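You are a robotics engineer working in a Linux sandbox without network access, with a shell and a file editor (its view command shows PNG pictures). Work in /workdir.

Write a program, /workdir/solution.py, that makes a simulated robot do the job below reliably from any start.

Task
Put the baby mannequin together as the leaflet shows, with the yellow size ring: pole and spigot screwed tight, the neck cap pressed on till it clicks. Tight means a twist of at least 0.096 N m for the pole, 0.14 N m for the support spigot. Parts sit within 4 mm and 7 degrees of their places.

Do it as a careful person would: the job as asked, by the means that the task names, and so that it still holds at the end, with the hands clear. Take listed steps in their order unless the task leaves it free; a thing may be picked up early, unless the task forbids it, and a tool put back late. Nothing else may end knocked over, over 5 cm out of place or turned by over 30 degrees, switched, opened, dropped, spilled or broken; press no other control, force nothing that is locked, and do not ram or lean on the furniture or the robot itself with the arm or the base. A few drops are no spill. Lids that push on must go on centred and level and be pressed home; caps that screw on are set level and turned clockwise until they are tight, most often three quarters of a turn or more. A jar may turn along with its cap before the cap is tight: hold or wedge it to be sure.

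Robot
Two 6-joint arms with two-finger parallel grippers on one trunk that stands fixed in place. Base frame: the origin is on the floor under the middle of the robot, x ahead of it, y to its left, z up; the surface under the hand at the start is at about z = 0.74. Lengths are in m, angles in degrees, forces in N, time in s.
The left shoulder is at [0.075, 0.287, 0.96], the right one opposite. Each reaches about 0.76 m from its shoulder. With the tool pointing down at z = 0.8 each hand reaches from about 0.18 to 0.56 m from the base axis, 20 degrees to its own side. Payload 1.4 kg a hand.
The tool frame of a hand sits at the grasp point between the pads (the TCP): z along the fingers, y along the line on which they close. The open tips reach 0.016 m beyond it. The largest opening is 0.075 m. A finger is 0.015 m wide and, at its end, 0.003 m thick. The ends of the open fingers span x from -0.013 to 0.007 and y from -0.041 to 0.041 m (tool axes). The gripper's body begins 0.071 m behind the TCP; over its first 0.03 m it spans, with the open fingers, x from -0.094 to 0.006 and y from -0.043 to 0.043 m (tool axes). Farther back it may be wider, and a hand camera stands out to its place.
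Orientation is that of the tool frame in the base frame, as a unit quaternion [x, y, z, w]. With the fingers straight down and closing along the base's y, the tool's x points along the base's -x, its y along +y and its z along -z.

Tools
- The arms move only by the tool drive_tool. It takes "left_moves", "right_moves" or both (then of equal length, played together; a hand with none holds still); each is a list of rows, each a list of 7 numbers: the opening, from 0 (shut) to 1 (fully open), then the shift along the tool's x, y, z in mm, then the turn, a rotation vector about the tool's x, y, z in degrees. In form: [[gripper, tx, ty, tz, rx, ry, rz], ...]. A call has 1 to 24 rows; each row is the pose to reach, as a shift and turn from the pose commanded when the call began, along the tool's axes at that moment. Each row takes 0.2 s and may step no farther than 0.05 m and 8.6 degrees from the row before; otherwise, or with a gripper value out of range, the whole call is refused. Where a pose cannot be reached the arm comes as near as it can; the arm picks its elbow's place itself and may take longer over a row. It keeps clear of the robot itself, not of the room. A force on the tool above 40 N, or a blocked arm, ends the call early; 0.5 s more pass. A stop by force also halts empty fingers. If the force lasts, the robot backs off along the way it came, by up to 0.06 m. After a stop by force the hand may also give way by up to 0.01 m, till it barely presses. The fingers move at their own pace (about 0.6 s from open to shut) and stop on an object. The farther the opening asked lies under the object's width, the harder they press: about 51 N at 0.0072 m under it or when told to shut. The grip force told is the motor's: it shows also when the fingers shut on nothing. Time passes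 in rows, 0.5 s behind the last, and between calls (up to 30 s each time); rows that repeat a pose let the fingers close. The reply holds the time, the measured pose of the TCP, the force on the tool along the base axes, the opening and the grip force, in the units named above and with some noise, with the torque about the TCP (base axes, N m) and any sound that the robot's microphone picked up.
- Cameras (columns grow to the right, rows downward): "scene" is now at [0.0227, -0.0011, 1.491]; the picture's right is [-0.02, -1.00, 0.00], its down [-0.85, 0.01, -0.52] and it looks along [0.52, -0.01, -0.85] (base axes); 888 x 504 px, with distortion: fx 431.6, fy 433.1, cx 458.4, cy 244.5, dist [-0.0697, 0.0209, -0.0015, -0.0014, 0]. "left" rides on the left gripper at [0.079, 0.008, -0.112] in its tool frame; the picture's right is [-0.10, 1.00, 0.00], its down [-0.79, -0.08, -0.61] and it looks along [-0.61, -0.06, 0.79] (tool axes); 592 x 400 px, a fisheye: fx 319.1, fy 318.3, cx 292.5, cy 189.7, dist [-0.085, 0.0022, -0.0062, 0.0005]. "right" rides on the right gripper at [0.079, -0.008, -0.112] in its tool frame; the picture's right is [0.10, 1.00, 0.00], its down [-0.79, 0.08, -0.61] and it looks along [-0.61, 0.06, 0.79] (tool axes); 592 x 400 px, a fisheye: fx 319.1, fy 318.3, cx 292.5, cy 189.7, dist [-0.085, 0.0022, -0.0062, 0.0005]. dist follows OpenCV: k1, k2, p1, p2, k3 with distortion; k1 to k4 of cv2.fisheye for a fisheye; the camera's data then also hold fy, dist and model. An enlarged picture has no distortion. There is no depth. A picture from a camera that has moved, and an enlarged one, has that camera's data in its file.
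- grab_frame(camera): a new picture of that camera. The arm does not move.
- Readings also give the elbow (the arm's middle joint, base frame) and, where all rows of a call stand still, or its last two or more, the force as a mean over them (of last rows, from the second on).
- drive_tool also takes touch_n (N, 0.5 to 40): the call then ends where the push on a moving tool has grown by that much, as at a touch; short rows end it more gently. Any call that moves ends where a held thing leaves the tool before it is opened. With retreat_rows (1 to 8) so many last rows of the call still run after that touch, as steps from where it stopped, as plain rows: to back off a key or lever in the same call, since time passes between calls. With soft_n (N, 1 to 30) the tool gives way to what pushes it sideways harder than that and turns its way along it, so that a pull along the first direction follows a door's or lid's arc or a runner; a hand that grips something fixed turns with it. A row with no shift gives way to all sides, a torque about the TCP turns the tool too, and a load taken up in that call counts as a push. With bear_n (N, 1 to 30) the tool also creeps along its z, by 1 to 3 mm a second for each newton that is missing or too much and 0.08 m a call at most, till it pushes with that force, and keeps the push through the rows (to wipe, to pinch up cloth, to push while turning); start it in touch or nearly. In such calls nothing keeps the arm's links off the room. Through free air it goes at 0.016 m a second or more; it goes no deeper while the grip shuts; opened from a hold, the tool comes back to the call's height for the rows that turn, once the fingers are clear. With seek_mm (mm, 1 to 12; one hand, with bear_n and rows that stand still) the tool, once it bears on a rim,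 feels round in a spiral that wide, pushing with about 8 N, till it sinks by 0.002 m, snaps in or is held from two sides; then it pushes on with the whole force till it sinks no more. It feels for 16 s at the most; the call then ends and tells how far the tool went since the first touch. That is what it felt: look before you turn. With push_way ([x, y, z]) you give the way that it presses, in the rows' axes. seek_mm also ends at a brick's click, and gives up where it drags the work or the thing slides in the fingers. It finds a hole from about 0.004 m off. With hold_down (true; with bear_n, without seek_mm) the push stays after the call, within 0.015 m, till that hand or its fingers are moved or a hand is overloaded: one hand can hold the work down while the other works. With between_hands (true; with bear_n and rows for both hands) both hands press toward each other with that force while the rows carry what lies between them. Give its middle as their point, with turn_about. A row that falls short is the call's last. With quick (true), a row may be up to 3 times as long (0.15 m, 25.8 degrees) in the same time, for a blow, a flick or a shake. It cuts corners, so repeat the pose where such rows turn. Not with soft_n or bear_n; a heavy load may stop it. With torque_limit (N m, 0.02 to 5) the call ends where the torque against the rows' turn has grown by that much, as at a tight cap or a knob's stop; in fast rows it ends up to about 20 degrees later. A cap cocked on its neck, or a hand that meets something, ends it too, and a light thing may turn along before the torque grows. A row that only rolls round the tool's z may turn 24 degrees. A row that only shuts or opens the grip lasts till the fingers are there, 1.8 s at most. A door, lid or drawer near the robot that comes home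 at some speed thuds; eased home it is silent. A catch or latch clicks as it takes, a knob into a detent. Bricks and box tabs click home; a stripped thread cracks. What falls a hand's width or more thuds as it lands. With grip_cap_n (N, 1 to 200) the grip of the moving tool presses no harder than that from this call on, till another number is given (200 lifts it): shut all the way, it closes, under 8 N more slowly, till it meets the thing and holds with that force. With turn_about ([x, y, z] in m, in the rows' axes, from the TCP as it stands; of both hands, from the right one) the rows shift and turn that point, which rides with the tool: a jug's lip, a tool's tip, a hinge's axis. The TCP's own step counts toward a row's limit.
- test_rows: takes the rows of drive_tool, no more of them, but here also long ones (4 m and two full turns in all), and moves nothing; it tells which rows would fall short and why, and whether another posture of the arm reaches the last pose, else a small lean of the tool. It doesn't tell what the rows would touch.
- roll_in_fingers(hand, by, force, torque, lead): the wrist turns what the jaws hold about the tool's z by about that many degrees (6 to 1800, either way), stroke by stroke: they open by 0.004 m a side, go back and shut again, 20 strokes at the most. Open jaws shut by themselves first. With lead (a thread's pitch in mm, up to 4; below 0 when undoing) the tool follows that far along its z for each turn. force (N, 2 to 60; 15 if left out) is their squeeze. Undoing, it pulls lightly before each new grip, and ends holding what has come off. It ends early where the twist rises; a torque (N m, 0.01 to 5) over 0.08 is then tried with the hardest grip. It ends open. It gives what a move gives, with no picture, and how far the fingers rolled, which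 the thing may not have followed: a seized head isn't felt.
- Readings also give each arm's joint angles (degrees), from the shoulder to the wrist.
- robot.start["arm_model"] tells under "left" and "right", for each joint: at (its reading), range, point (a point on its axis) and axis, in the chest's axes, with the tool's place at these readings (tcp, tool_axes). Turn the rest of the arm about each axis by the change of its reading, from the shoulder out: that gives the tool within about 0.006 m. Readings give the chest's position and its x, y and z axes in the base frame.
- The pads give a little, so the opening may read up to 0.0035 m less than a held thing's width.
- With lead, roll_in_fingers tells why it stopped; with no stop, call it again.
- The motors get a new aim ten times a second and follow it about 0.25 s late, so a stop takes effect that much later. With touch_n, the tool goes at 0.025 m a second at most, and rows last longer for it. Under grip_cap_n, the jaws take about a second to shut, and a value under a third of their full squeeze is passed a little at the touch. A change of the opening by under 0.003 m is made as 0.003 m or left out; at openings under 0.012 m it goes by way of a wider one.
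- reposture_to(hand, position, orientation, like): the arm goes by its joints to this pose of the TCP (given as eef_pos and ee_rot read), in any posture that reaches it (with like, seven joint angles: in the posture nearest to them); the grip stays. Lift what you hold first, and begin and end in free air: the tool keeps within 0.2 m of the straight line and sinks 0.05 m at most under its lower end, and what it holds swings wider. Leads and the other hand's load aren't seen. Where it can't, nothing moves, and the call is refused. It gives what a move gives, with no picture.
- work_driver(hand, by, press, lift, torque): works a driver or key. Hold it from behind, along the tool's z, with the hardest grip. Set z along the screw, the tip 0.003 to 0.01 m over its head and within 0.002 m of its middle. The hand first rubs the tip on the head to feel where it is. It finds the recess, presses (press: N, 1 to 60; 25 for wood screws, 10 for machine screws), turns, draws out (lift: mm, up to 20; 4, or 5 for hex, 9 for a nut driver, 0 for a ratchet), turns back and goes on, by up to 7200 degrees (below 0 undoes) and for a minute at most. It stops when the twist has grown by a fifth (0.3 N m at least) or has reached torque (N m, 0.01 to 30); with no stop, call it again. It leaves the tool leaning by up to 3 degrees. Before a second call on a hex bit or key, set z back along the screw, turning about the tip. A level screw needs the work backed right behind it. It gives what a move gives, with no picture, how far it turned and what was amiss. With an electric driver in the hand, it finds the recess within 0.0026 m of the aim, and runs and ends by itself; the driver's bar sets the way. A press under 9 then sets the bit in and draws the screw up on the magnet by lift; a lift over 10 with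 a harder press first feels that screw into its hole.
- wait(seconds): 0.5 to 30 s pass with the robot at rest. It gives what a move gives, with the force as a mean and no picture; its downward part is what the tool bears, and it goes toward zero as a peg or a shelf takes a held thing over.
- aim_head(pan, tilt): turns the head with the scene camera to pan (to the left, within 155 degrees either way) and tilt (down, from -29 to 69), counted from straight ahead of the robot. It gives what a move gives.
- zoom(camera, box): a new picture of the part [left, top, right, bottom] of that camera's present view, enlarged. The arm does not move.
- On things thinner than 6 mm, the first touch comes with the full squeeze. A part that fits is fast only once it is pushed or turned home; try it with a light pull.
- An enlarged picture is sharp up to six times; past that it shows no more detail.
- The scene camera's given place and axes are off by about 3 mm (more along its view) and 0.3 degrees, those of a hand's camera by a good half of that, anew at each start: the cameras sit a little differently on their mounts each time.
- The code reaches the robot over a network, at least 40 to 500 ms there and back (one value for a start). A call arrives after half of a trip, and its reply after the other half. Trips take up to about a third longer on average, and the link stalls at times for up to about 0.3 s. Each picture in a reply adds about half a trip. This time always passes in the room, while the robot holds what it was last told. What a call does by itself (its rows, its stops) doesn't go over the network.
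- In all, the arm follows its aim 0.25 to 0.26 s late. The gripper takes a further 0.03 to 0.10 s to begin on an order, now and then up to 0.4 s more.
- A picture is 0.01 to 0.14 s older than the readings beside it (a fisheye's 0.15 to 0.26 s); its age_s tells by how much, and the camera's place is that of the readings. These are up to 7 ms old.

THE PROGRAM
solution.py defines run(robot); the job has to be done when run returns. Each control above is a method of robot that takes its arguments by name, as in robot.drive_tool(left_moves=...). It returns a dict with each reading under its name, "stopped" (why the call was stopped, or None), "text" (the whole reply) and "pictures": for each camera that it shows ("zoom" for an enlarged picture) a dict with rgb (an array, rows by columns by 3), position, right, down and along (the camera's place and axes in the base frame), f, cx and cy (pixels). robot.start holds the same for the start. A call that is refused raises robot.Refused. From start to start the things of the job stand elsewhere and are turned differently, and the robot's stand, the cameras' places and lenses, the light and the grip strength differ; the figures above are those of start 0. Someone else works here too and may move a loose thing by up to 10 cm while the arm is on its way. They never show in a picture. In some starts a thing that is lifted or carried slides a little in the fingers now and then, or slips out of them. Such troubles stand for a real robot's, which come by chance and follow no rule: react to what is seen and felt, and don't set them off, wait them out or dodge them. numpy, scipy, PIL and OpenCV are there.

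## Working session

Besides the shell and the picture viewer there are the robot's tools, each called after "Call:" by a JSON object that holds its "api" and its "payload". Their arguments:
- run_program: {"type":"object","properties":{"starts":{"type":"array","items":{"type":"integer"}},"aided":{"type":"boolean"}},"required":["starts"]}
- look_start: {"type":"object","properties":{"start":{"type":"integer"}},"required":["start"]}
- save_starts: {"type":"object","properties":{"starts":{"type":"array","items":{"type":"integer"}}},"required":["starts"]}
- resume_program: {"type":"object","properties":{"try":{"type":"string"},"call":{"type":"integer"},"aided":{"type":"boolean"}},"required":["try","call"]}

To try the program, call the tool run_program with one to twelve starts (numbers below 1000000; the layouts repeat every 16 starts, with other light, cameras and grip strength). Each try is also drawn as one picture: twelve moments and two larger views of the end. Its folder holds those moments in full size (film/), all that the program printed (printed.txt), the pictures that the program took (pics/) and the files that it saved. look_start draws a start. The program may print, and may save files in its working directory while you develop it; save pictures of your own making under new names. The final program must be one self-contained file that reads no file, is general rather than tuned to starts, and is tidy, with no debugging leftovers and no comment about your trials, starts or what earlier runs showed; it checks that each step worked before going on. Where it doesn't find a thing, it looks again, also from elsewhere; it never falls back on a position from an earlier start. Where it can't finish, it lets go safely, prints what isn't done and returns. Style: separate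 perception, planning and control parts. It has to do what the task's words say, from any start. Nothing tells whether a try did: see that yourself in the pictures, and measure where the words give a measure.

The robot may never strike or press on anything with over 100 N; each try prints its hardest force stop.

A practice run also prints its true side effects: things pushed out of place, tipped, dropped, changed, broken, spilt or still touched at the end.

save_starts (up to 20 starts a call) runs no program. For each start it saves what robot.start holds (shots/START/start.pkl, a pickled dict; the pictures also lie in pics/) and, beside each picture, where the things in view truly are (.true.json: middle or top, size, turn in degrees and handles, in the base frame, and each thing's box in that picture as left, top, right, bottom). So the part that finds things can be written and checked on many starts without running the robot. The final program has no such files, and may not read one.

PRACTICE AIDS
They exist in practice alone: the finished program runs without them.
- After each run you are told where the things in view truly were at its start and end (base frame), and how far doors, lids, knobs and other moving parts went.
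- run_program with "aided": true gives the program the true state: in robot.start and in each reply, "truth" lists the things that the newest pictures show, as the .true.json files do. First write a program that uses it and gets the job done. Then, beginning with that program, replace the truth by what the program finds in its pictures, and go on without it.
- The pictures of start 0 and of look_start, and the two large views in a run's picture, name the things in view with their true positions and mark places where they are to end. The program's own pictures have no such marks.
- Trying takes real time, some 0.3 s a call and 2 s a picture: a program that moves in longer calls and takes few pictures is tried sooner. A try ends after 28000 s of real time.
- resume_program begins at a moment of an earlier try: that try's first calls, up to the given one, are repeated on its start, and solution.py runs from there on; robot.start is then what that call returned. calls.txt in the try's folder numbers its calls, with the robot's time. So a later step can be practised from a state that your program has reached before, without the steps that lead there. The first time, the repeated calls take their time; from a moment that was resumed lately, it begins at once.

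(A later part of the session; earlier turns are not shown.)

View /tmp/m.png

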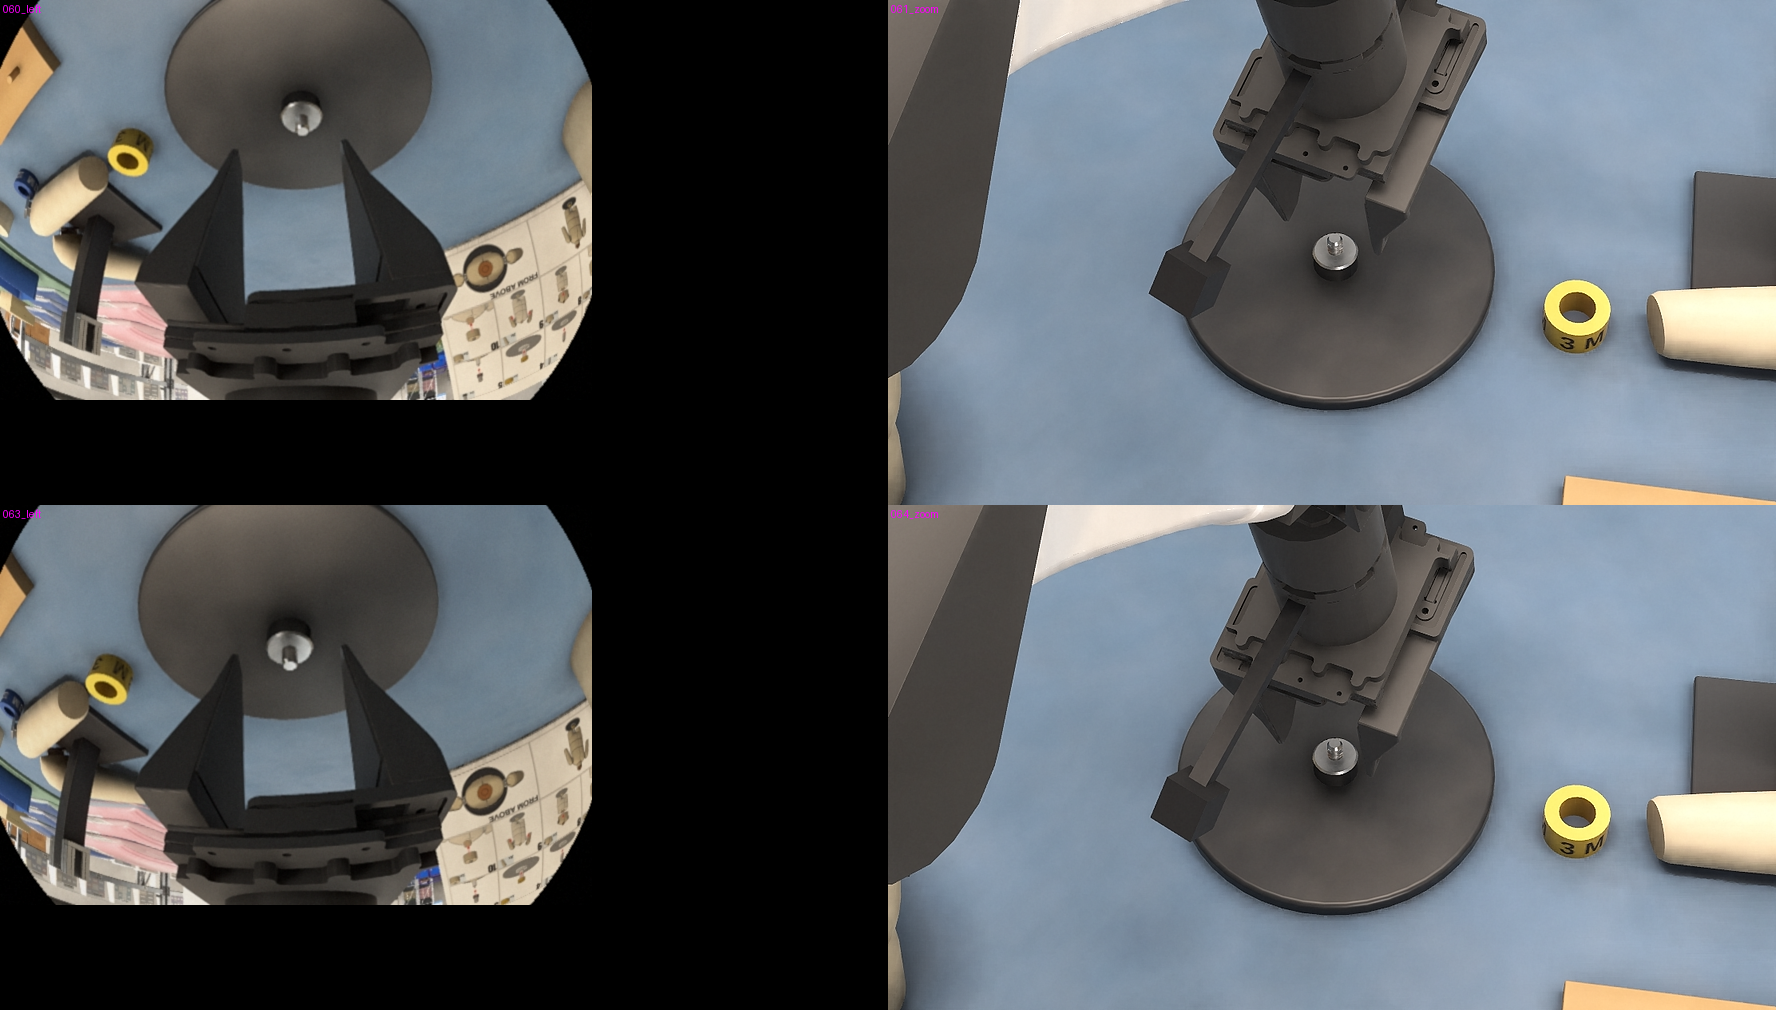

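```bash
cd /workdir; cat src/60_motion.py src/65_insert.py
```

```text
# ======================================================================================
# Control: moving the arms
# ======================================================================================

class Drive:
    """Moves one arm, making up for the friction and the softness of its joints."""
    STIFFNESS = np.array([80, 80, 80, 10, 10, 10.0])
    # How far each joint trails its aim by friction, how much more for each N m on it, and how much it sags for each.
    PLAY = np.array([0.46, 0.55, 0.375, 1.32, 1.15, 1.1]) * DEG
    BINDING = np.array([0, 0.136, 0.154, 0.18, 0, 0]) * DEG
    SAG = np.array([0, 0.035, 0.047, 0.2, 1.1, 0]) * DEG
    # How far beyond that a short pulse has to go to move the joint.
    TAP = np.array([0.35, 0.4, 0.55, 0.35, 0.2, 0.15]) * DEG

    def __init__(self, cell, hand):
        self.cell, self.hand = cell, hand
        self.aim, self.grip = hand.q.copy(), 1.0
        self.taps, self.friction = np.array([self.TAP, self.TAP]), np.ones(6)

    def rows(self, rows, aim, **options):
        """Plays rows that end at this aim, and keeps track of the aim where the robot changes it."""
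        hand = self.hand
        reply = self.cell.call("drive_tool", **{hand.name + "_moves": rows}, **options)
        heard(reply)
        self.aim = hand.q.copy() if reply["stopped"] else aim
        if hand.load and (hand.width < 4 * MM or "left the tool" in reply["text"]):
            lost = hand.load
            self.cell.forget(lost)
            raise Trouble(f"the {lost.name} has slipped out of the fingers")
        if reply["stopped"]:
            raise Stopped(f"the {hand.name} arm was stopped: {reply['stopped']}")
        if "out of reach" in reply["text"]:
            self.sync()
        return reply

    def sag(self, q):
        return -self.SAG * self.hand.linkage.weight(q) - self.hand.load_torque(q) / self.STIFFNESS

    def play(self, q):
        return self.friction * (self.PLAY + self.BINDING * np.abs(self.hand.torque(q)))

    def command(self, postures, **options):
        """Sends the motors through these postures, one a row."""
        hand = self.hand
        ahead = np.clip(postures, hand.linkage.low, hand.linkage.high)
        while len(ahead):
            marks = [self.aim]
            for q in ahead:
                step = twist(inv(hand.told(marks[-1])) @ hand.told(q))
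                count = int(max(norm(step[:3]) / 0.046, norm(step[3:]) / (8 * DEG))) + 1
                marks += list(np.linspace(marks[-1], q, count + 1)[1:])
            marks, ahead, back = marks[1:25], marks[25:], inv(hand.told(self.aim))
            steps = [twist(back @ hand.told(q)) for q in marks]
            rows = [[self.grip, *(s[:3] / MM).tolist(), *(s[3:] / DEG).tolist()] for s in steps]
            reply = self.rows(rows, marks[-1], **options)
        return reply

    def led(self, marks):
        """The aims that take the joints through these postures, each led by its friction."""
        lead, aims = np.zeros(6), []
        for before, q in itertools.pairwise(marks):
            lead = np.clip(lead + (q - before) / (0.15 * DEG), -1, 1)
            aims.append(q + self.sag(q) + lead * self.play(q))
        return np.array(aims), lead

    def follow(self, postures, pace=0.03, free=True, **options):
        """Moves through read postures by so much a row."""
        marks = [self.hand.q]
        for q in postures:
            step = twist(inv(self.hand.told(marks[-1])) @ self.hand.told(q))
            size = max(norm(step[:3]), 0.22 * norm(step[3:]), 0.15 * np.abs(q - marks[-1]).max())
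            marks += list(np.linspace(marks[-1], q, int(size / pace) + 2)[1:])
        aims, lead = self.led(np.array(marks))
        play = self.play(marks[-1])
        self.command([*aims, aims[-1], aims[-1], aims[-1] - lead * play], **options)
        miss = marks[-1] - self.hand.q
        if free and np.abs(miss).max() > 3 * DEG:
            note("  desync", miss / DEG)
            self.sync()
        elif free:
            self.friction = np.clip(self.friction + 0.15 * miss.clip(-0.8 * DEG, 0.8 * DEG) * lead / play, 0.7, 1.35)

    def straight(self, T, pace, start=None):
        start = self.hand.tool.T if start is None else start
        step = twist(inv(start) @ T)
        count = int(max(norm(step[:3]), 0.22 * norm(step[3:])) / pace) + 1
        return [self.hand.solve(blend(start, T, t)) for t in np.arange(1, count + 1) / count]

    def line(self, T, pace=0.01, **options):
        """Moves the tool straight to a true pose."""
        self.follow(self.straight(T, pace), 1.5 * pace, **options)

    def reach(self, T, point=(0, 0, 0), within=2.5 * MM, pace=0.01, **options):
        """Moves straight to a true pose, and once more where this point ends too far off."""
        for _ in range(2):
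            self.line(T, pace, **options)
            if norm(apply(T, point) - apply(self.hand.tool.T, point)) < within:
                break

    def glide(self, move, pace=0.01, free=True):
        self.line(shift(move) @ self.hand.tool.T, pace, free=free)

    def tap(self, wanted):
        """Moves the joints by small angles with one short pulse, and learns how hard that takes."""
        before, joints = self.hand.q, np.arange(6)
        way = np.sign(wanted) * (np.abs(wanted) > 0.03 * DEG)
        side = (way > 0).astype(int)
        size = self.taps[side, joints] + np.minimum(np.abs(wanted), 0.8 * DEG) / 0.6
        rest = before + self.sag(before)
        self.command([rest + way * (self.play(before) + size), rest + wanted.clip(-0.3 * DEG, 0.3 * DEG) * np.abs(way)])
        went = (self.hand.q - before) * way
        seen = np.where(went > 0.07 * DEG, size - went / 0.6, np.maximum(size, self.taps[side, joints] + 0.15 * DEG))
        self.taps[side, joints] += np.abs(way) * 0.75 * (seen - self.taps[side, joints])
        self.taps = self.taps.clip(-0.5 * DEG, 1.3 * DEG)

    def trim(self, T, point=(0, 0, 0), within=1.0 * MM, tries=8):
        """Taps the joints till this point of the tool is near its place in the true pose."""
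        for _ in range(tries):
            miss = apply(T, point) - apply(self.hand.tool.T, point)
            askew = rotvec(T[:3, :3] @ self.hand.tool.T[:3, :3].T)
            if norm(miss) < within and norm(askew) < 1.2 * DEG:
                return True
            A = self.hand.jacobian(point) / np.repeat([0.3 * MM, 0.5 * DEG], 3)[:, None]
            b = np.r_[miss / (0.3 * MM), askew / (0.5 * DEG)]
            self.tap(np.linalg.solve(A.T @ A + np.diag((np.array([1, 0.6, 0.6, 2, 2, 2]) * DEG / 4) ** -2), A.T @ b))
        return False

    def landing(self, point, mouth):
        """Lowered by the shoulder alone: the turn to the mouth's level, the miss there, its slopes."""
        J = self.hand.jacobian(point)[:3]
        gap = mouth - apply(self.hand.tool.T, point)
        slant = J[:2, 1] / J[2, 1]
        return gap[2] / J[2, 1], gap[:2] - slant * gap[2], J[:2] - np.outer(slant, J[2])

    def steer(self, point, mouth, within=0.25 * MM, tries=10):
        """Taps the finer joints till the shoulder's arc would take the point to the mouth."""
        ease = np.array([0.2, 0, 0.05, 1, 1, 0.5])
        for _ in range(tries):
            _, miss, A = self.landing(point, mouth)
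            if norm(miss) < within or norm(miss) > 10 * MM:
                return norm(miss) < within
            self.tap(ease * (A.T @ np.linalg.solve((A * ease) @ A.T, miss)))
        return False

    def force_aim(self, point, force, torque=np.zeros(3)):
        """What to add to the motors' aim so that this point of the tool pushes with a force and a torque."""
        return self.hand.jacobian(point).T @ np.r_[force, torque] / self.STIFFNESS

    def lower(self, point, mouth, depth, force=4.0):
        """Lowers the point by the shoulder alone, till it is so deep in the mouth or bears on it."""
        q, level = self.hand.q, mouth[2] - depth
        extra, play = self.force_aim(point, -force * UP), self.play(q)
        rest = q + self.sag(q) + np.clip(extra / 2, -0.55 * play, 0.55 * play)
        rest[1] = (q + self.sag(q) + play)[1]
        travel, done = self.landing(point, mouth)[0], -0.5 * DEG
        for share in (0.3, 0.65, 1.0):
            goal = travel + share * max(extra[1], 1.2 * DEG)
            steps = np.linspace(done, goal, int(abs(goal - done) / (0.2 * DEG)) + 2)[1:]
            self.command([rest + np.eye(6)[1] * s for s in [*steps, goal]])
            done = goal
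            if apply(self.hand.tool.T, point)[2] < level:
                return True
        return False

    def push(self, point, force, path=(), pace=1.2 * MM, sway=np.zeros(3), rock=np.zeros(3)):
        """Pushes with a force while heading through true poses; sways by a force and rocks by a torque meanwhile."""
        q, start, marks = self.hand.q, self.hand.tool.T, []
        extra, shake = self.force_aim(point, force), self.force_aim(point, sway, rock)
        for T in path:
            marks += self.straight(T, pace, start)
            start = T
        if marks:
            aims = self.led(np.array([q, *marks]))[0]
        else:
            aims = np.tile(q + self.sag(q) + np.eye(6)[1] * np.sign(extra[1]) * self.play(q),
                           (int(norm(force) / 2) + 2, 1))
        rows = np.arange(1, len(aims) + 1)[:, None]
        aims = aims + extra * np.minimum(2 * rows / norm(force), 1)
        return self.command([*(aims + shake * np.sin(rows * np.pi / 3)), aims[-1]])

    def sync(self):
        """Makes the motors' aim known again, with the arm where it is."""
        hand = self.hand
        self.aim = (hand.q + self.sag(hand.q)).clip(hand.linkage.low + DEG, hand.linkage.high - DEG)
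        T = hand.told(self.aim)
        self.cell.call("reposture_to", hand=hand.name, position=T[:3, 3].tolist(),
                       orientation=Rotation.from_matrix(T[:3, :3]).as_quat().tolist(),
                       like=np.insert(self.aim / DEG, 2, 0).tolist())

    def relax(self):
        return self.command([self.hand.q + self.sag(self.hand.q)] * 2)

    def set_grip(self, opening, **options):
        self.grip = float(np.clip(opening / OPEN, 0, 1))
        self.rows([[self.grip, 0, 0, 0, 0, 0, 0]], self.aim, **options)


# ======================================================================================
# Control: joining the parts
# ======================================================================================

class Insertion:
    """Brings the part in a hand down onto its host, till it has this pose in the host's frame."""
    HOVER = 7 * MM

    def __init__(self, drive, room, host, seat):
        self.cell, self.hand, self.drive, self.room = drive.cell, drive.hand, drive, room
        self.body, self.host, self.joint = self.hand.load, host, JOINTS[self.hand.load.name]
        self.seat, self.clicks = seat, self.cell.clicks
        self.inward = unit((self.hand.base() - host.world())[:3, 3] * (1, 1, 0))
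        self.side = self.across = None
        self.arrange()

    def arrange(self):
        """Keeps a round part's spin as it is, and chooses the side from which to draw the part to the mouth."""
        sides = spins(8)[:, :3, :3] @ self.inward
        if not self.joint.ways:
            turned = inv(self.host.world()) @ self.body.world()
            self.seat = pose(rot(swing(turned[:3, 2], UP)) @ turned[:3, :3], self.seat[:3, 3])
        elif self.joint.tilt:
            sides = [way * unit((self.host.world() @ self.seat)[:3, 1] * (1, 1, 0)) for way in (1, -1)]
        self.take_side(max(sides, key=self.take_side))

    def take_side(self, side):
        """Gives how well this side suits the arm: best is that of its shoulder."""
        self.side, self.across = side, np.cross(UP, side)
        actual = self.hand.rough(np.array([self.tool(UP * k * self.HOVER, self.joint.tilt) for k in (2, -1)]))
        margin = self.hand.margin(actual).min()
        gap = self.room.gap(actual, tool_balls(self.hand.width)).min() if np.isfinite(actual).all() else 0
        return min(margin / DEG, 4) + min(gap / MM, 4) + side @ self.inward

    def lip(self):
        return apply(self.body.T, self.joint.lip)

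    def mouth(self):
        return apply(self.host.world() @ self.seat, self.joint.lip) + UP * self.joint.travel

    def gap(self):
        return apply(self.hand.tool.T, self.lip()) - self.mouth()

    def entered(self):
        return self.gap()[2] < -self.joint.bite

    def clicked(self):
        return self.cell.clicks > self.clicks

    def left_to_go(self):
        return self.gap()[2] + self.joint.travel

    def tool(self, gap, tilt=0.0):
        """The tool's pose with the part's lip so far from the mouth, dipping on the chosen side."""
        R = rot(self.across * tilt) @ (self.host.world() @ self.seat)[:3, :3]
        return pose(R, self.mouth() + gap) @ shift(-self.joint.lip) @ inv(self.body.T)

    def views(self, from_head):
        cell, body, hand = self.cell, self.body, self.hand
        point, limb = apply(body.world(), self.joint.lip), body.name == "arm"
        views = [cell.view(hand), cell.view(hand, point, 0.1 if limb else max(0.08, 2 * body.shape.radius))]
        if from_head or limb or body.shape.radius > 0.085:
            views.append(cell.view(None, point, 0.1 if limb else 2 * body.shape.radius + 0.06))
        return views

    def look(self, reach=2.5 * MM, from_head=False):
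        self.cell.confirm(self.views(from_head), [self.body, self.host.chain()[-1]], [self.hand], reach)
        if angle(self.body.world()[:3, 2], UP) > 45 * DEG:
            raise Trouble(f"the {self.body.name} is not held upright")

    def unsettle(self):
        """A touch may have moved the part in the fingers, and its host."""
        for body in [self.body, *self.cell.family(self.host)]:
            body.unsettle()

    def hover(self, aim):
        """Holds the part over its mouth, so that lowering it by the shoulder lands it at the aim."""
        drive, joint = self.drive, self.joint
        drive.reach(self.tool(aim + UP * max(self.gap()[2], 0.02), joint.tilt), self.lip(), 6 * MM, 0.006)
        J = self.hand.jacobian(self.lip())[:3, 1]
        for _ in range(3):
            hovering = 0 < self.gap()[2] < 2 * self.HOVER
            if not hovering or norm(drive.landing(self.lip(), self.mouth() + aim)[1]) > 6 * MM:
                drive.reach(self.tool(aim + J / J[2] * self.HOVER, joint.tilt), self.lip(), 3 * MM, 0.005)
            self.look()
            gaps(self, "hover")
            if norm(drive.landing(self.lip(), self.mouth() + aim)[1]) < 1.4 * joint.within:
                break
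            drive.steer(self.lip(), self.mouth() + aim, joint.within)
        return norm(drive.landing(self.lip(), self.mouth() + aim)[1]) < 2 * MM + joint.within

    def hook(self):
        """Draws the tilted part over the rim till it catches and sinks."""
        for pull in (1.5, 2.5, 3.5, 4.5):
            gap = self.gap()
            if self.entered() or gap @ self.side < -2.5 * MM:
                break
            path = [self.tool(gap - self.side * 2.5 * MM - UP * 1.5 * MM, self.joint.tilt)]
            self.drive.push(self.lip(), -pull * self.side - 1.5 * UP, path, 0.5 * MM, 2 * self.across)
            gaps(self, "drawn")

    def stir(self):
        for way in (self.across, self.side):
            if not self.entered() and norm(self.gap()[:2]) < 5 * MM:
                self.drive.push(self.lip(), -2 * UP, [self.tool(self.gap() - UP * 4 * MM)], 0.4 * MM, 3 * way)
                gaps(self, "stirred")

    def enter(self, aside):
        joint = self.joint
        aim = self.side * joint.offset + aside
        if not self.hover(aim):
            return False
        self.drive.lower(self.lip(), self.mouth() + aim, min(joint.bite, 4 * MM) if joint.tilt else joint.bite, 3.0)
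        gaps(self, "lowered")
        if joint.tilt:
            self.hook()
        if not joint.tilt or joint.ways:
            self.stir()
        return self.entered()

    def slide(self):
        """Lowers the part to its seat in short steps, and rocks it where it sticks."""
        joint, aside, sticks = self.joint, self.gap() * (0.5, 0.5, 0), 0
        axes = itertools.cycle((self.side, self.across, UP))
        while sticks < 4:
            depth = self.gap()[2]
            path = [self.tool(aside + UP * max(depth - (6 if sticks else 10) * MM, -joint.travel - 2 * MM))]
            if sticks:
                force = -joint.force * (sticks + 1) / 4 * UP
                self.drive.push(self.lip(), force, path, 0.5 * MM, rock=0.35 * next(axes))
            else:
                self.drive.push(self.lip(), -0.5 * UP, path, 2.5 * MM)
            gaps(self, f"slid {sticks}")
            if self.left_to_go() < (MM if joint.tilt and joint.ways else 2.5 * MM):
                break
            sticks = 0 if self.gap()[2] < depth - 3 * MM else sticks + 1

    def in_line(self):
        """Looks whether the part is on its host, and how deep."""
        self.drive.relax()
        self.unsettle()
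        place = shift(UP * max(self.left_to_go(), 0)) @ self.seat
        seen = self.cell.align(self.views(True), self.body, self.host, [place], self.hand)
        self.body.join(self.hand.tool)
        gaps(self, f"seen {seen}")
        return seen or self.entered() and norm(self.gap()[:2]) < 2 * MM

    def settle(self):
        """Rights the part and takes it down; tells whether it may be let go."""
        joint, gap = self.joint, self.gap()
        if joint.tilt:
            path = [self.tool(gap * (1, 1, 0) + UP * max(gap[2] - 3 * MM, -joint.travel))]
            self.drive.push(self.lip(), -0.5 * UP, path, 2.5 * MM)
        for _ in range(3):
            self.slide()
            if self.body.name == "cap":
                return self.clicked() or self.in_line() and self.press()
            if not self.in_line():
                return False
            if self.left_to_go() < 2.5 * MM or self.body.name == "yellow" and self.gap()[2] < -0.012:
                return True
        return self.left_to_go() < 3.5 * MM

    def press(self):
        """Presses harder and harder till there is a click."""
        for force in (7, 10, 13, 16, 19, 22, 26, 30):
            if not self.clicked() and norm(self.gap()[:2]) < (2.5 + force / 4) * MM:
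                with contextlib.suppress(Stopped):
                    self.drive.push(self.lip(), -force * UP)
                gaps(self, f"pressed {force}")
        self.drive.push(self.lip(), -UP)
        self.drive.relax()
        return self.clicked()

    def withdraw(self):
        """Lifts the part off its host, in short steps."""
        for _ in range(8):
            if self.hand.load and self.gap()[2] < self.HOVER:
                self.drive.glide(UP * min(0.016 - self.gap()[2], 0.016), 0.004, free=False)

    def run(self):
        try:
            for aside in (0, 0.8, -0.8, 0):
                self.unsettle()
                self.look(5 * MM, True)
                self.arrange()
                if self.enter(self.across * aside * MM) and self.settle():
                    return
                self.withdraw()
        except Trouble:
            self.withdraw()
            raise
        raise Trouble(f"the {self.body.name} does not go on")
```

```bash
cd /workdir; sed -n 1,300p src/55_plans.py
```

```text
# ======================================================================================
# Planning: which hand takes a part, how, and by which stops and hand-overs
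# ======================================================================================

def stations(tools, rise=0.04):
    """The poses that a hand passes at a place: at the grasp, backed off, and raised."""
    backed = [tools @ shift(UP * -back) for back in Grasps.BACKS]
    return np.stack(backed + [shift(UP * rise) @ tools], -3)


class Site:
    """A place of a part, and what it costs each hand to hold the part there by each grasp."""

    def __init__(self, rooms, grasps, T, rise=0.04, extra=0.0):
        self.rooms, self.grasps, self.T, self.rise = rooms, grasps, T, rise
        lies = len(grasps.spins) > 2 and abs(T[2, 2]) < 0.9
        self.spins = turn(UP * np.arctan2(T[2, 1], T[2, 0]) * lies) @ grasps.spins
        self.tools = T @ self.spins @ grasps.T[:, None]
        self.costs = np.full((2, *self.tools.shape[:2]), np.inf)
        self.checked = np.zeros(self.costs.shape[:2], bool)
        up = self.tools[..., 2, :]
        fingers = up[..., :3] @ FINGER_BALLS[:, :3].T - FINGER_BALLS[:, 3] - up[..., 1:2] * FINGER_BALLS[:, 1]
        fingers -= np.abs(up[..., 1:2]) * (grasps.opening[:, None, None] / 2 + FINGER_BALLS[:, 1])
        palm = (up[..., :3] @ PALM_BALLS[:, :3].T - PALM_BALLS[:, 3]).min(-1) + up[..., 3] - TABLE_Z
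        clear = (fingers.min(-1) + up[..., 3] > TABLE_Z + 0.5 * MM) & (palm > 3 * MM)
        for costs, room in zip(self.costs, rooms):
            actual = room.hand.rough(stations(self.tools[clear], rise))
            margin = room.hand.margin(actual).min(-1)
            strain = 4 * np.exp(-margin / (6 * DEG)) + 6 * np.exp(-margin / (1.5 * DEG))
            strain += 4 * np.exp(-palm[clear] / (6 * MM)) + 0.1 * actual[:, 0, 5] ** 2
            costs[clear] = np.where(margin > 2 * DEG, strain, np.inf)
        self.costs += (grasps.cost / 2 + extra)[:, None]

    def check(self, h, g):
        """Adds the cost of coming near other things."""
        usable, room = np.isfinite(self.costs[h, g]), self.rooms[h]
        actual = room.hand.rough(stations(self.tools[g, usable], self.rise))
        gaps = room.gaps(actual, tool_balls(self.grasps.opening[g]))[1].min(-1)
        self.costs[h, g, usable] += np.where(gaps > 1.5 * MM, 4 * np.exp(-gaps.clip(0) / (4 * MM)), np.inf)
        self.checked[h, g] = True

    def least(self):
        """The cost of the best way to hold the part here."""
        while True:
            h, g, _ = np.unravel_index(self.costs.argmin(), self.costs.shape)
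            if self.checked[h, g] or np.isinf(self.costs.min()):
                return self.costs.min()
            self.check(h, g)

    def shun(self, h, T, cost):
        """Makes the tool poses near this one dearer."""
        near = norm(self.tools[..., :3, 3] - T[:3, 3]) < 0.02
        self.costs[h] += np.where(near & ((self.tools[..., :3, :3] * T[:3, :3]).sum((-1, -2)) > 2.9), cost, 0)

    def only(self, h, spin):
        """The part is in this hand already, by the last of the grasps at this spin."""
        self.costs[:], self.checked[:] = np.inf, True
        self.costs[h, -1, 0], self.spins = 0, [spin]

    def spin(self, h, g):
        return self.spins[self.costs[h, g].argmin()]


class Hold:
    """A hand and its grasp: the tool's pose in the part's frame."""

    def __init__(self, hand, T, width):
        self.hand, self.T, self.width = hand, T, width
        self.span, self.shut = width, T


class Makeshift(Hold):
    """The best grasp for a part that lies awkwardly; the part may turn a little as the fingers shut on it."""

    def __init__(self, room, body, tried):
        self.hand, self.room, self.body, self.cost = room.hand, room, body, np.inf
        self.tried = np.array([inv(body.world()) @ T for T in tried]).reshape(-1, 4, 4)
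        self.own = Room(room.hand, room.table, [body])
        self.points, faces = body.shape.surface(1500)
        self.normals = body.shape.normals[faces]
        random, grasps = np.random.default_rng(len(tried)), GRASPS[body.name]
        upside_down = body.name not in LYING and body.world()[2, 2] < -0.5
        tools = turn(EX * np.pi * upside_down, body.shape.centre) @ (grasps.spins @ grasps.T[:, None]).reshape(-1, 4, 4)
        for size, count in ((1, 100000), (0.5, 4000), (0.3, 2500), (0.2, 1500), (0.12, 1500), (0.08, 1000)):
            turns = Rotation.from_rotvec(random.normal(0, 14 * DEG * size, (count, 3))).as_matrix()
            tools = random.choice(tools, count) @ poses(turns, random.normal(0, 6 * MM * size, (count, 3)))
            tools = self.sift(tools)[:1500]
            if not len(tools) or self.cost < 0.7:
                break
            tools = self.choose(tools)

    def postures(self, tools):
        return self.hand.rough(stations(self.body.world() @ tools))

    def margins(self, tools):
        return self.hand.margin(self.postures(tools)).min(1)

    def sift(self, tools):
        """Those poses that are within reach, and at which the arm and the palm are about clear."""
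        tools = tools[self.hand.margin(self.hand.rough(self.body.world() @ tools)) > 0]
        tools = tools[self.margins(tools) > 0][:20000]
        return tools[self.room.gap(self.hand.rough(self.body.world() @ tools), PALM_BALLS) > -2 * MM]

    def contacts(self, tools):
        """Where each finger first meets the part, the normal there, and how far in from the finger's rim that is."""
        local = (self.points - tools[:, None, :3, 3]).astype(np.float32) @ tools[:, :3, :3].astype(np.float32)
        x, y, z = np.moveaxis(local, -1, 0)
        heights, low, high = FINGER[:, :3].T * MM
        inside = np.min([x - np.interp(z, heights, low), np.interp(z, heights, high) - x, heights[-1] - z], 0)
        first = np.stack([np.where(inside > 0, side * y + 0.08 * inside, -1).argmax(1) for side in (1, -1)], 1)
        rows = np.arange(len(tools))[:, None]
        return local[rows, first], self.normals[first] @ tools[:, :3, :3], inside[rows, first]

    def choose(self, tools):
        """Takes the best of these tool poses if it will do, and gives the most promising ones."""
        points, normals, _ = self.contacts(tools)
        span, across = (points[:, 0] - points[:, 1])[:, 1], unit(normals[:, 0] - normals[:, 1])
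        tools = tools @ poses(np.eye(3), EY * points.mean(1))
        turns, middles = Rotation.from_rotvec(np.cross(EY, across)).as_matrix(), points.mean(1) * (1, 0, 1)
        shut = tools @ poses(turns, middles - np.einsum("kij,kj->ki", turns, middles))
        points, normals, inside = self.contacts(shut)
        flaws = np.c_[norm(across - EY) / (25 * DEG), norm(normals - [EY, -EY]).max(1) / (17 * DEG),
                      2 - inside.min(1) / (3 * MM), (span + Grasps.SPARE - OPEN) / (3 * MM) + 1,
                      norm((points[:, 0] - points[:, 1]) * (1, 0, 1)) / (10 * MM),
                      norm(points.mean(1)) / (22 * MM), 1.4 - self.margins(tools) / (5 * DEG)].clip(0)
        best = np.argsort((flaws ** 2).sum(1))[:400]
        flaws = np.c_[flaws[best], self.crowding(tools[best], span[best])]
        costs = (flaws ** 2).sum(1) + 10 * (flaws - 1).clip(0).sum(1)
        costs += (np.abs(tools[best, None] - self.tried).max((2, 3)) < 0.15).sum(1)
        sound = np.where(flaws.max(1) < 1, costs, np.inf)
        if sound.min() < self.cost:
            k, self.cost = best[sound.argmin()], sound.min()
            self.T, self.shut, self.span = tools[k], shut[k], span[k]
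            self.width = (points[k, 0] - points[k, 1])[1]
            mark(self, flaws[sound.argmin()])
        mark(self.room, flaws[costs.argmin()], len(tools))
        return tools[best[np.argsort(costs)[:40]]]

    def crowding(self, tools, spans):
        """How near the open fingers come to the table, the things and the part itself; 1 is too near."""
        openings, gaps = np.ceil((spans + Grasps.SPARE) / (3 * MM)) * 3 * MM, np.zeros((len(tools), 3))
        for opening in np.unique(openings):
            actual, balls = np.nan_to_num(self.postures(tools[openings == opening])), tool_balls(opening)
            found = [*self.room.gaps(actual, balls), self.own.gaps(actual[:, :-1], balls)[1]]
            gaps[openings == opening] = np.transpose([gap.min(1) for gap in found])
        return (1 - (gaps / MM - (0.5, 2, 1)) / 5).clip(0)


class Plan:
    """The holds by which a part gets to the goal: one of the poses asked for, or else a stop on the table."""

    def __init__(self, cost=np.inf, holds=(), goal=None, final=False):
        self.cost, self.holds, self.goal, self.final = cost, holds, goal, final


class Nudge:
    """The best pose from which shut fingers, their tips at a given point, shove a part by so much."""
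    WAY = np.linspace(0, 1, 6)
    ANGLES = np.mgrid[-60:61:15, 10:71:7.5, -110:111:22].reshape(3, -1) * DEG
    TIP = UP * 0.015

    def __init__(self, room, body, move, tip):
        self.hand, self.worth = hand, _ = room.hand, -np.inf
        self.on_top = norm((tip - body.middle())[:2]) < MM
        self.move = move + unit(move) * 6 * MM
        tools = poses(leaning(*self.ANGLES[:2]) @ rotations(UP, self.ANGLES[2]), tip) @ shift(-self.TIP)
        stations = [tools @ shift(UP * -Grasps.BACKS[-1])] + [shift(self.move * t) @ tools for t in self.WAY]
        actual = hand.rough(np.stack(stations, 1))
        margin = hand.margin(actual).min(1)
        usable = np.flatnonzero(margin > 2 * DEG)
        if not self.on_top:
            own = Room(hand, room.table, [body]).gaps(actual[usable, :2], tool_balls(0))[1]
            usable = usable[(own.min(1) > 3 * MM) & (own[:, 1] < 9 * MM)]
        low, gaps = (a.min(1) for a in room.gaps(actual[usable], tool_balls(0)))
        worth = np.minimum(gaps / (6 * MM), margin[usable] / (5 * DEG)).clip(0, 3) - 2 * self.ANGLES[1, usable]
        worth[np.minimum(gaps, low + MM) < 3 * MM] = -np.inf
        if len(usable):
            self.worth, self.tool = worth.max() + self.on_top, tools[usable[worth.argmax()]]

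    @staticmethod
    def tips(body, move):
        """Where the tips may begin: in a ring's hole, or behind the part."""
        points, way, middle = apply(body.world(), cloud(body.shape)), unit(move), body.middle()
        if body.name in RINGS:
            return [np.r_[middle[:2], points[:, 2].max() - 2 * MM]]
        behind = ((middle - points) @ way)[np.abs((points - middle) @ np.cross(UP, way)) < 8 * MM].max()
        return [middle - way * (behind + more * MM) - UP * 3 * MM for more in (9, 16, 26)]


def tools_gap(A, B, opening):
    """The gap between two tools at these poses, the second also on its way there."""
    tool = tool_balls(opening)
    first, second = apply(A, tool[:, :3]), apply(B, tool[:, :3] - Grasps.BACKS[:, None, None] * UP)
    return (norm(first[:, None, None] - second) - tool[:, 3, None, None] - tool[:, 3]).min()


class Planner:
    STOP_COST, HARD = 3.5, 5.0

    def __init__(self, cell):
        self.cell = cell
        self.tried = []
        random = np.random.default_rng(0)
        self.in_air = poses(Rotation.random(12000, random).as_matrix(),
                            random.uniform((0.33, -0.4, 0.86), (0.55, 0.4, 1.15), (12000, 3)))

    def room(self, hand, without=(), extra=(), alone=False):
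        """The obstacles for a hand; alone leaves out the other arm."""
        other = self.cell.other(hand)
        bodies = [b for b in self.cell.things if hand.tool not in b.chain() and b not in without] + list(extra)
        centres, radii = other.balls(other.actual(), tool_balls(other.width))
        return Room(hand, self.cell.table, bodies, None if alone else np.c_[centres, radii])

    def rooms(self, without=(), extra=()):
        return [self.room(hand, without, extra, True) for hand in self.cell.hands]

    def site(self, rooms, grasps, T, *more):
        site = Site(rooms, grasps, T, *more)
        for hand, tool in self.tried:
            site.shun(self.cell.hands.index(hand), tool, 1.5)
        return site

    def free_places(self, body, count=6, away=None, lasting=True):
        """Poses for a part to rest on the table: near both hands, with room round it, not behind the mannequin."""
        table, foot = self.cell.table, self.cell.named("foot")[0]
        spare = table.spare([b for b in self.cell.things if b is not body and not self.cell.holder_of(b)])
        spots = np.mgrid[0.34:0.64:0.01, -0.5:0.5:0.01, 0:1].reshape(3, -1).T
        plain = body.name not in LYING + tuple(SYMMETRY)
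        rests = np.array(RESTS[body.name])
        rests = rests[np.union1d(np.arange(0, len(rests), 2), (rests[:, 2, :3] @ body.world()[2, :3]).argmax())]
        rests = (spins(1 if plain else 12)[:, None] @ rests).reshape(-1, 4, 4)
        rims = [apply(T, cloud(body.shape, body.shape.radius / 3)) for T in rests]
        room = np.array([spare[table.index(spots[:, None] + rim)].min(1) for rim in rims])
        worth = room.max(0).clip(0, 0.06) + room.mean(0).clip(0, 0.06) - 0.25 * norm(spots - (0.43, 0, 0))
        worth[(room.max(0) < 0.012) | (table.inside[table.index(spots)] < 0.05)] = -np.inf
        worth -= 0.03 * (norm((spots - foot.middle())[:, :2]) < 0.13 + body.shape.radius)
        behind = spots - foot.middle()
        behind = (behind[:, 0] > 0) & (np.abs(behind @ np.cross(UP, unit(foot.middle() * (1, 1, 0)))) < 0.13)
        worth[behind & (lasting or bool(self.cell.mounted("hip")))] = -np.inf
        if away is not None:
            worth[norm((spots - away)[:, :2]) < 0.12 + body.shape.radius] = -np.inf
        places = []
        for _ in range(count):
            i = worth.argmax()
            if np.isfinite(worth[i]):
                places += list(shift(spots[i] + MM * UP) @ rests[room[:, i] > max(0.01, 0.5 * room[:, i].max())])
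                worth[norm(spots - spots[i]) < 0.09] = -np.inf
        return places

    def landing_place(self, hand):
        """A pose on the table where a hand can leave its load: at rest, or else as it hangs."""
        body, table, room = hand.load, self.cell.table, self.room(hand)
        plan = self.plan(body, self.free_places(body), stops=False)
        if len(plan.holds) == 1:
            return plan.goal
        spots = np.mgrid[0.33:0.64:0.01, -0.55:0.55:0.01, 0:1].reshape(3, -1).T
        spare = table.spare([b for b in self.cell.things if b is not body])[table.index(spots)]
        lowest = min(body.lowest(), (apply(hand.tool.T, tool_balls(OPEN)[:, :3])[:, 2] - tool_balls(OPEN)[:, 3]).min())
        moves = poses(np.eye(3), spots - body.middle() * (1, 1, 0) + UP * (TABLE_Z - lowest))
        actual = hand.rough(moves @ hand.tool.T)
        usable = np.flatnonzero(hand.margin(actual) > 3 * DEG)
        if not len(usable):
            raise Trouble(f"found no place for the {body.name}")
        worth = np.minimum(spare[usable] - body.shape.radius, room.gaps(actual[usable], tool_balls(OPEN))[1])
        return moves[usable[worth.argmax()]] @ body.world()

    def foot_place(self, foot):
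        """A pose of the foot where the hands can work much better on it, if any, and the small parts that lie there."""
        table, here = self.cell.table, foot.world()[:3, 3]
        spots = here + np.mgrid[-0.2:0.1:0.005, -0.2:0.2:0.005, 0:1].reshape(3, -1).T
        others = [b for b in self.cell.things if b is not foot]
        small = [b for b in others if b.name in JOINTS and b.shape.radius < 0.05]
        spare, *gaps = (table.spare(bodies)[table.index(spots)] - foot.shape.radius
                        for bodies in [[b for b in others if b not in small]] + [[b] for b in small])
        crowded = np.reshape(gaps, (-1, len(spots))) < np.minimum(spare, 0.025)
        near, far = np.sort([norm((spots - hand.base()[:3, 3])[:, :2]) for hand in self.cell.hands], 0)
        worth = spare.clip(0, 0.03) - 2 * (near - 0.43).clip(0) - 0.4 * (far - 0.45).clip(0) - 0.04 * norm(spots - here)
        offers = np.where((spare > 0.014) & (near > 0.36), worth - 0.05 * crowded.sum(0), -np.inf)
        best = offers.argmax()
        if offers[best] < worth[norm(spots - here).argmin()] + 0.02:
            return None, []
        return shift(spots[best] - here + MM * UP) @ foot.world(), list(itertools.compress(small, crowded[:, best]))

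    def plan(self, body, goals, rise=0.04, stops=True):
        """The cheapest way to bring a part to one of the goal poses, as far as its first stop."""
        rooms, grasps, hand = self.rooms([body]), GRASPS[body.name], self.cell.holder_of(body)
        crosswise = turn(UP * np.arctan2(body.T[1, 1], body.T[1, 0]) * (len(grasps.spins) > 2))
        if hand:
            grasps = grasps.including(inv(body.T @ crosswise), hand.width + 2 * MM)
        source = self.site(rooms, grasps, body.world())
        if hand:
            source.only(self.cell.hands.index(hand), crosswise)
        if np.isinf(source.least()) or not len(goals):
            return Plan()
        limb = body.name == "arm"
        unsteady = grasps.cost / 2 + (grasps.cost / 2) ** 3 + np.abs(grasps.T[:, 2, 3] + 0.01) / 0.025 * limb
        ends = [self.site(rooms, grasps, T, rise, unsteady * stops) for T in goals]
        plan = self.chain(source, [], ends, limb and stops)
```

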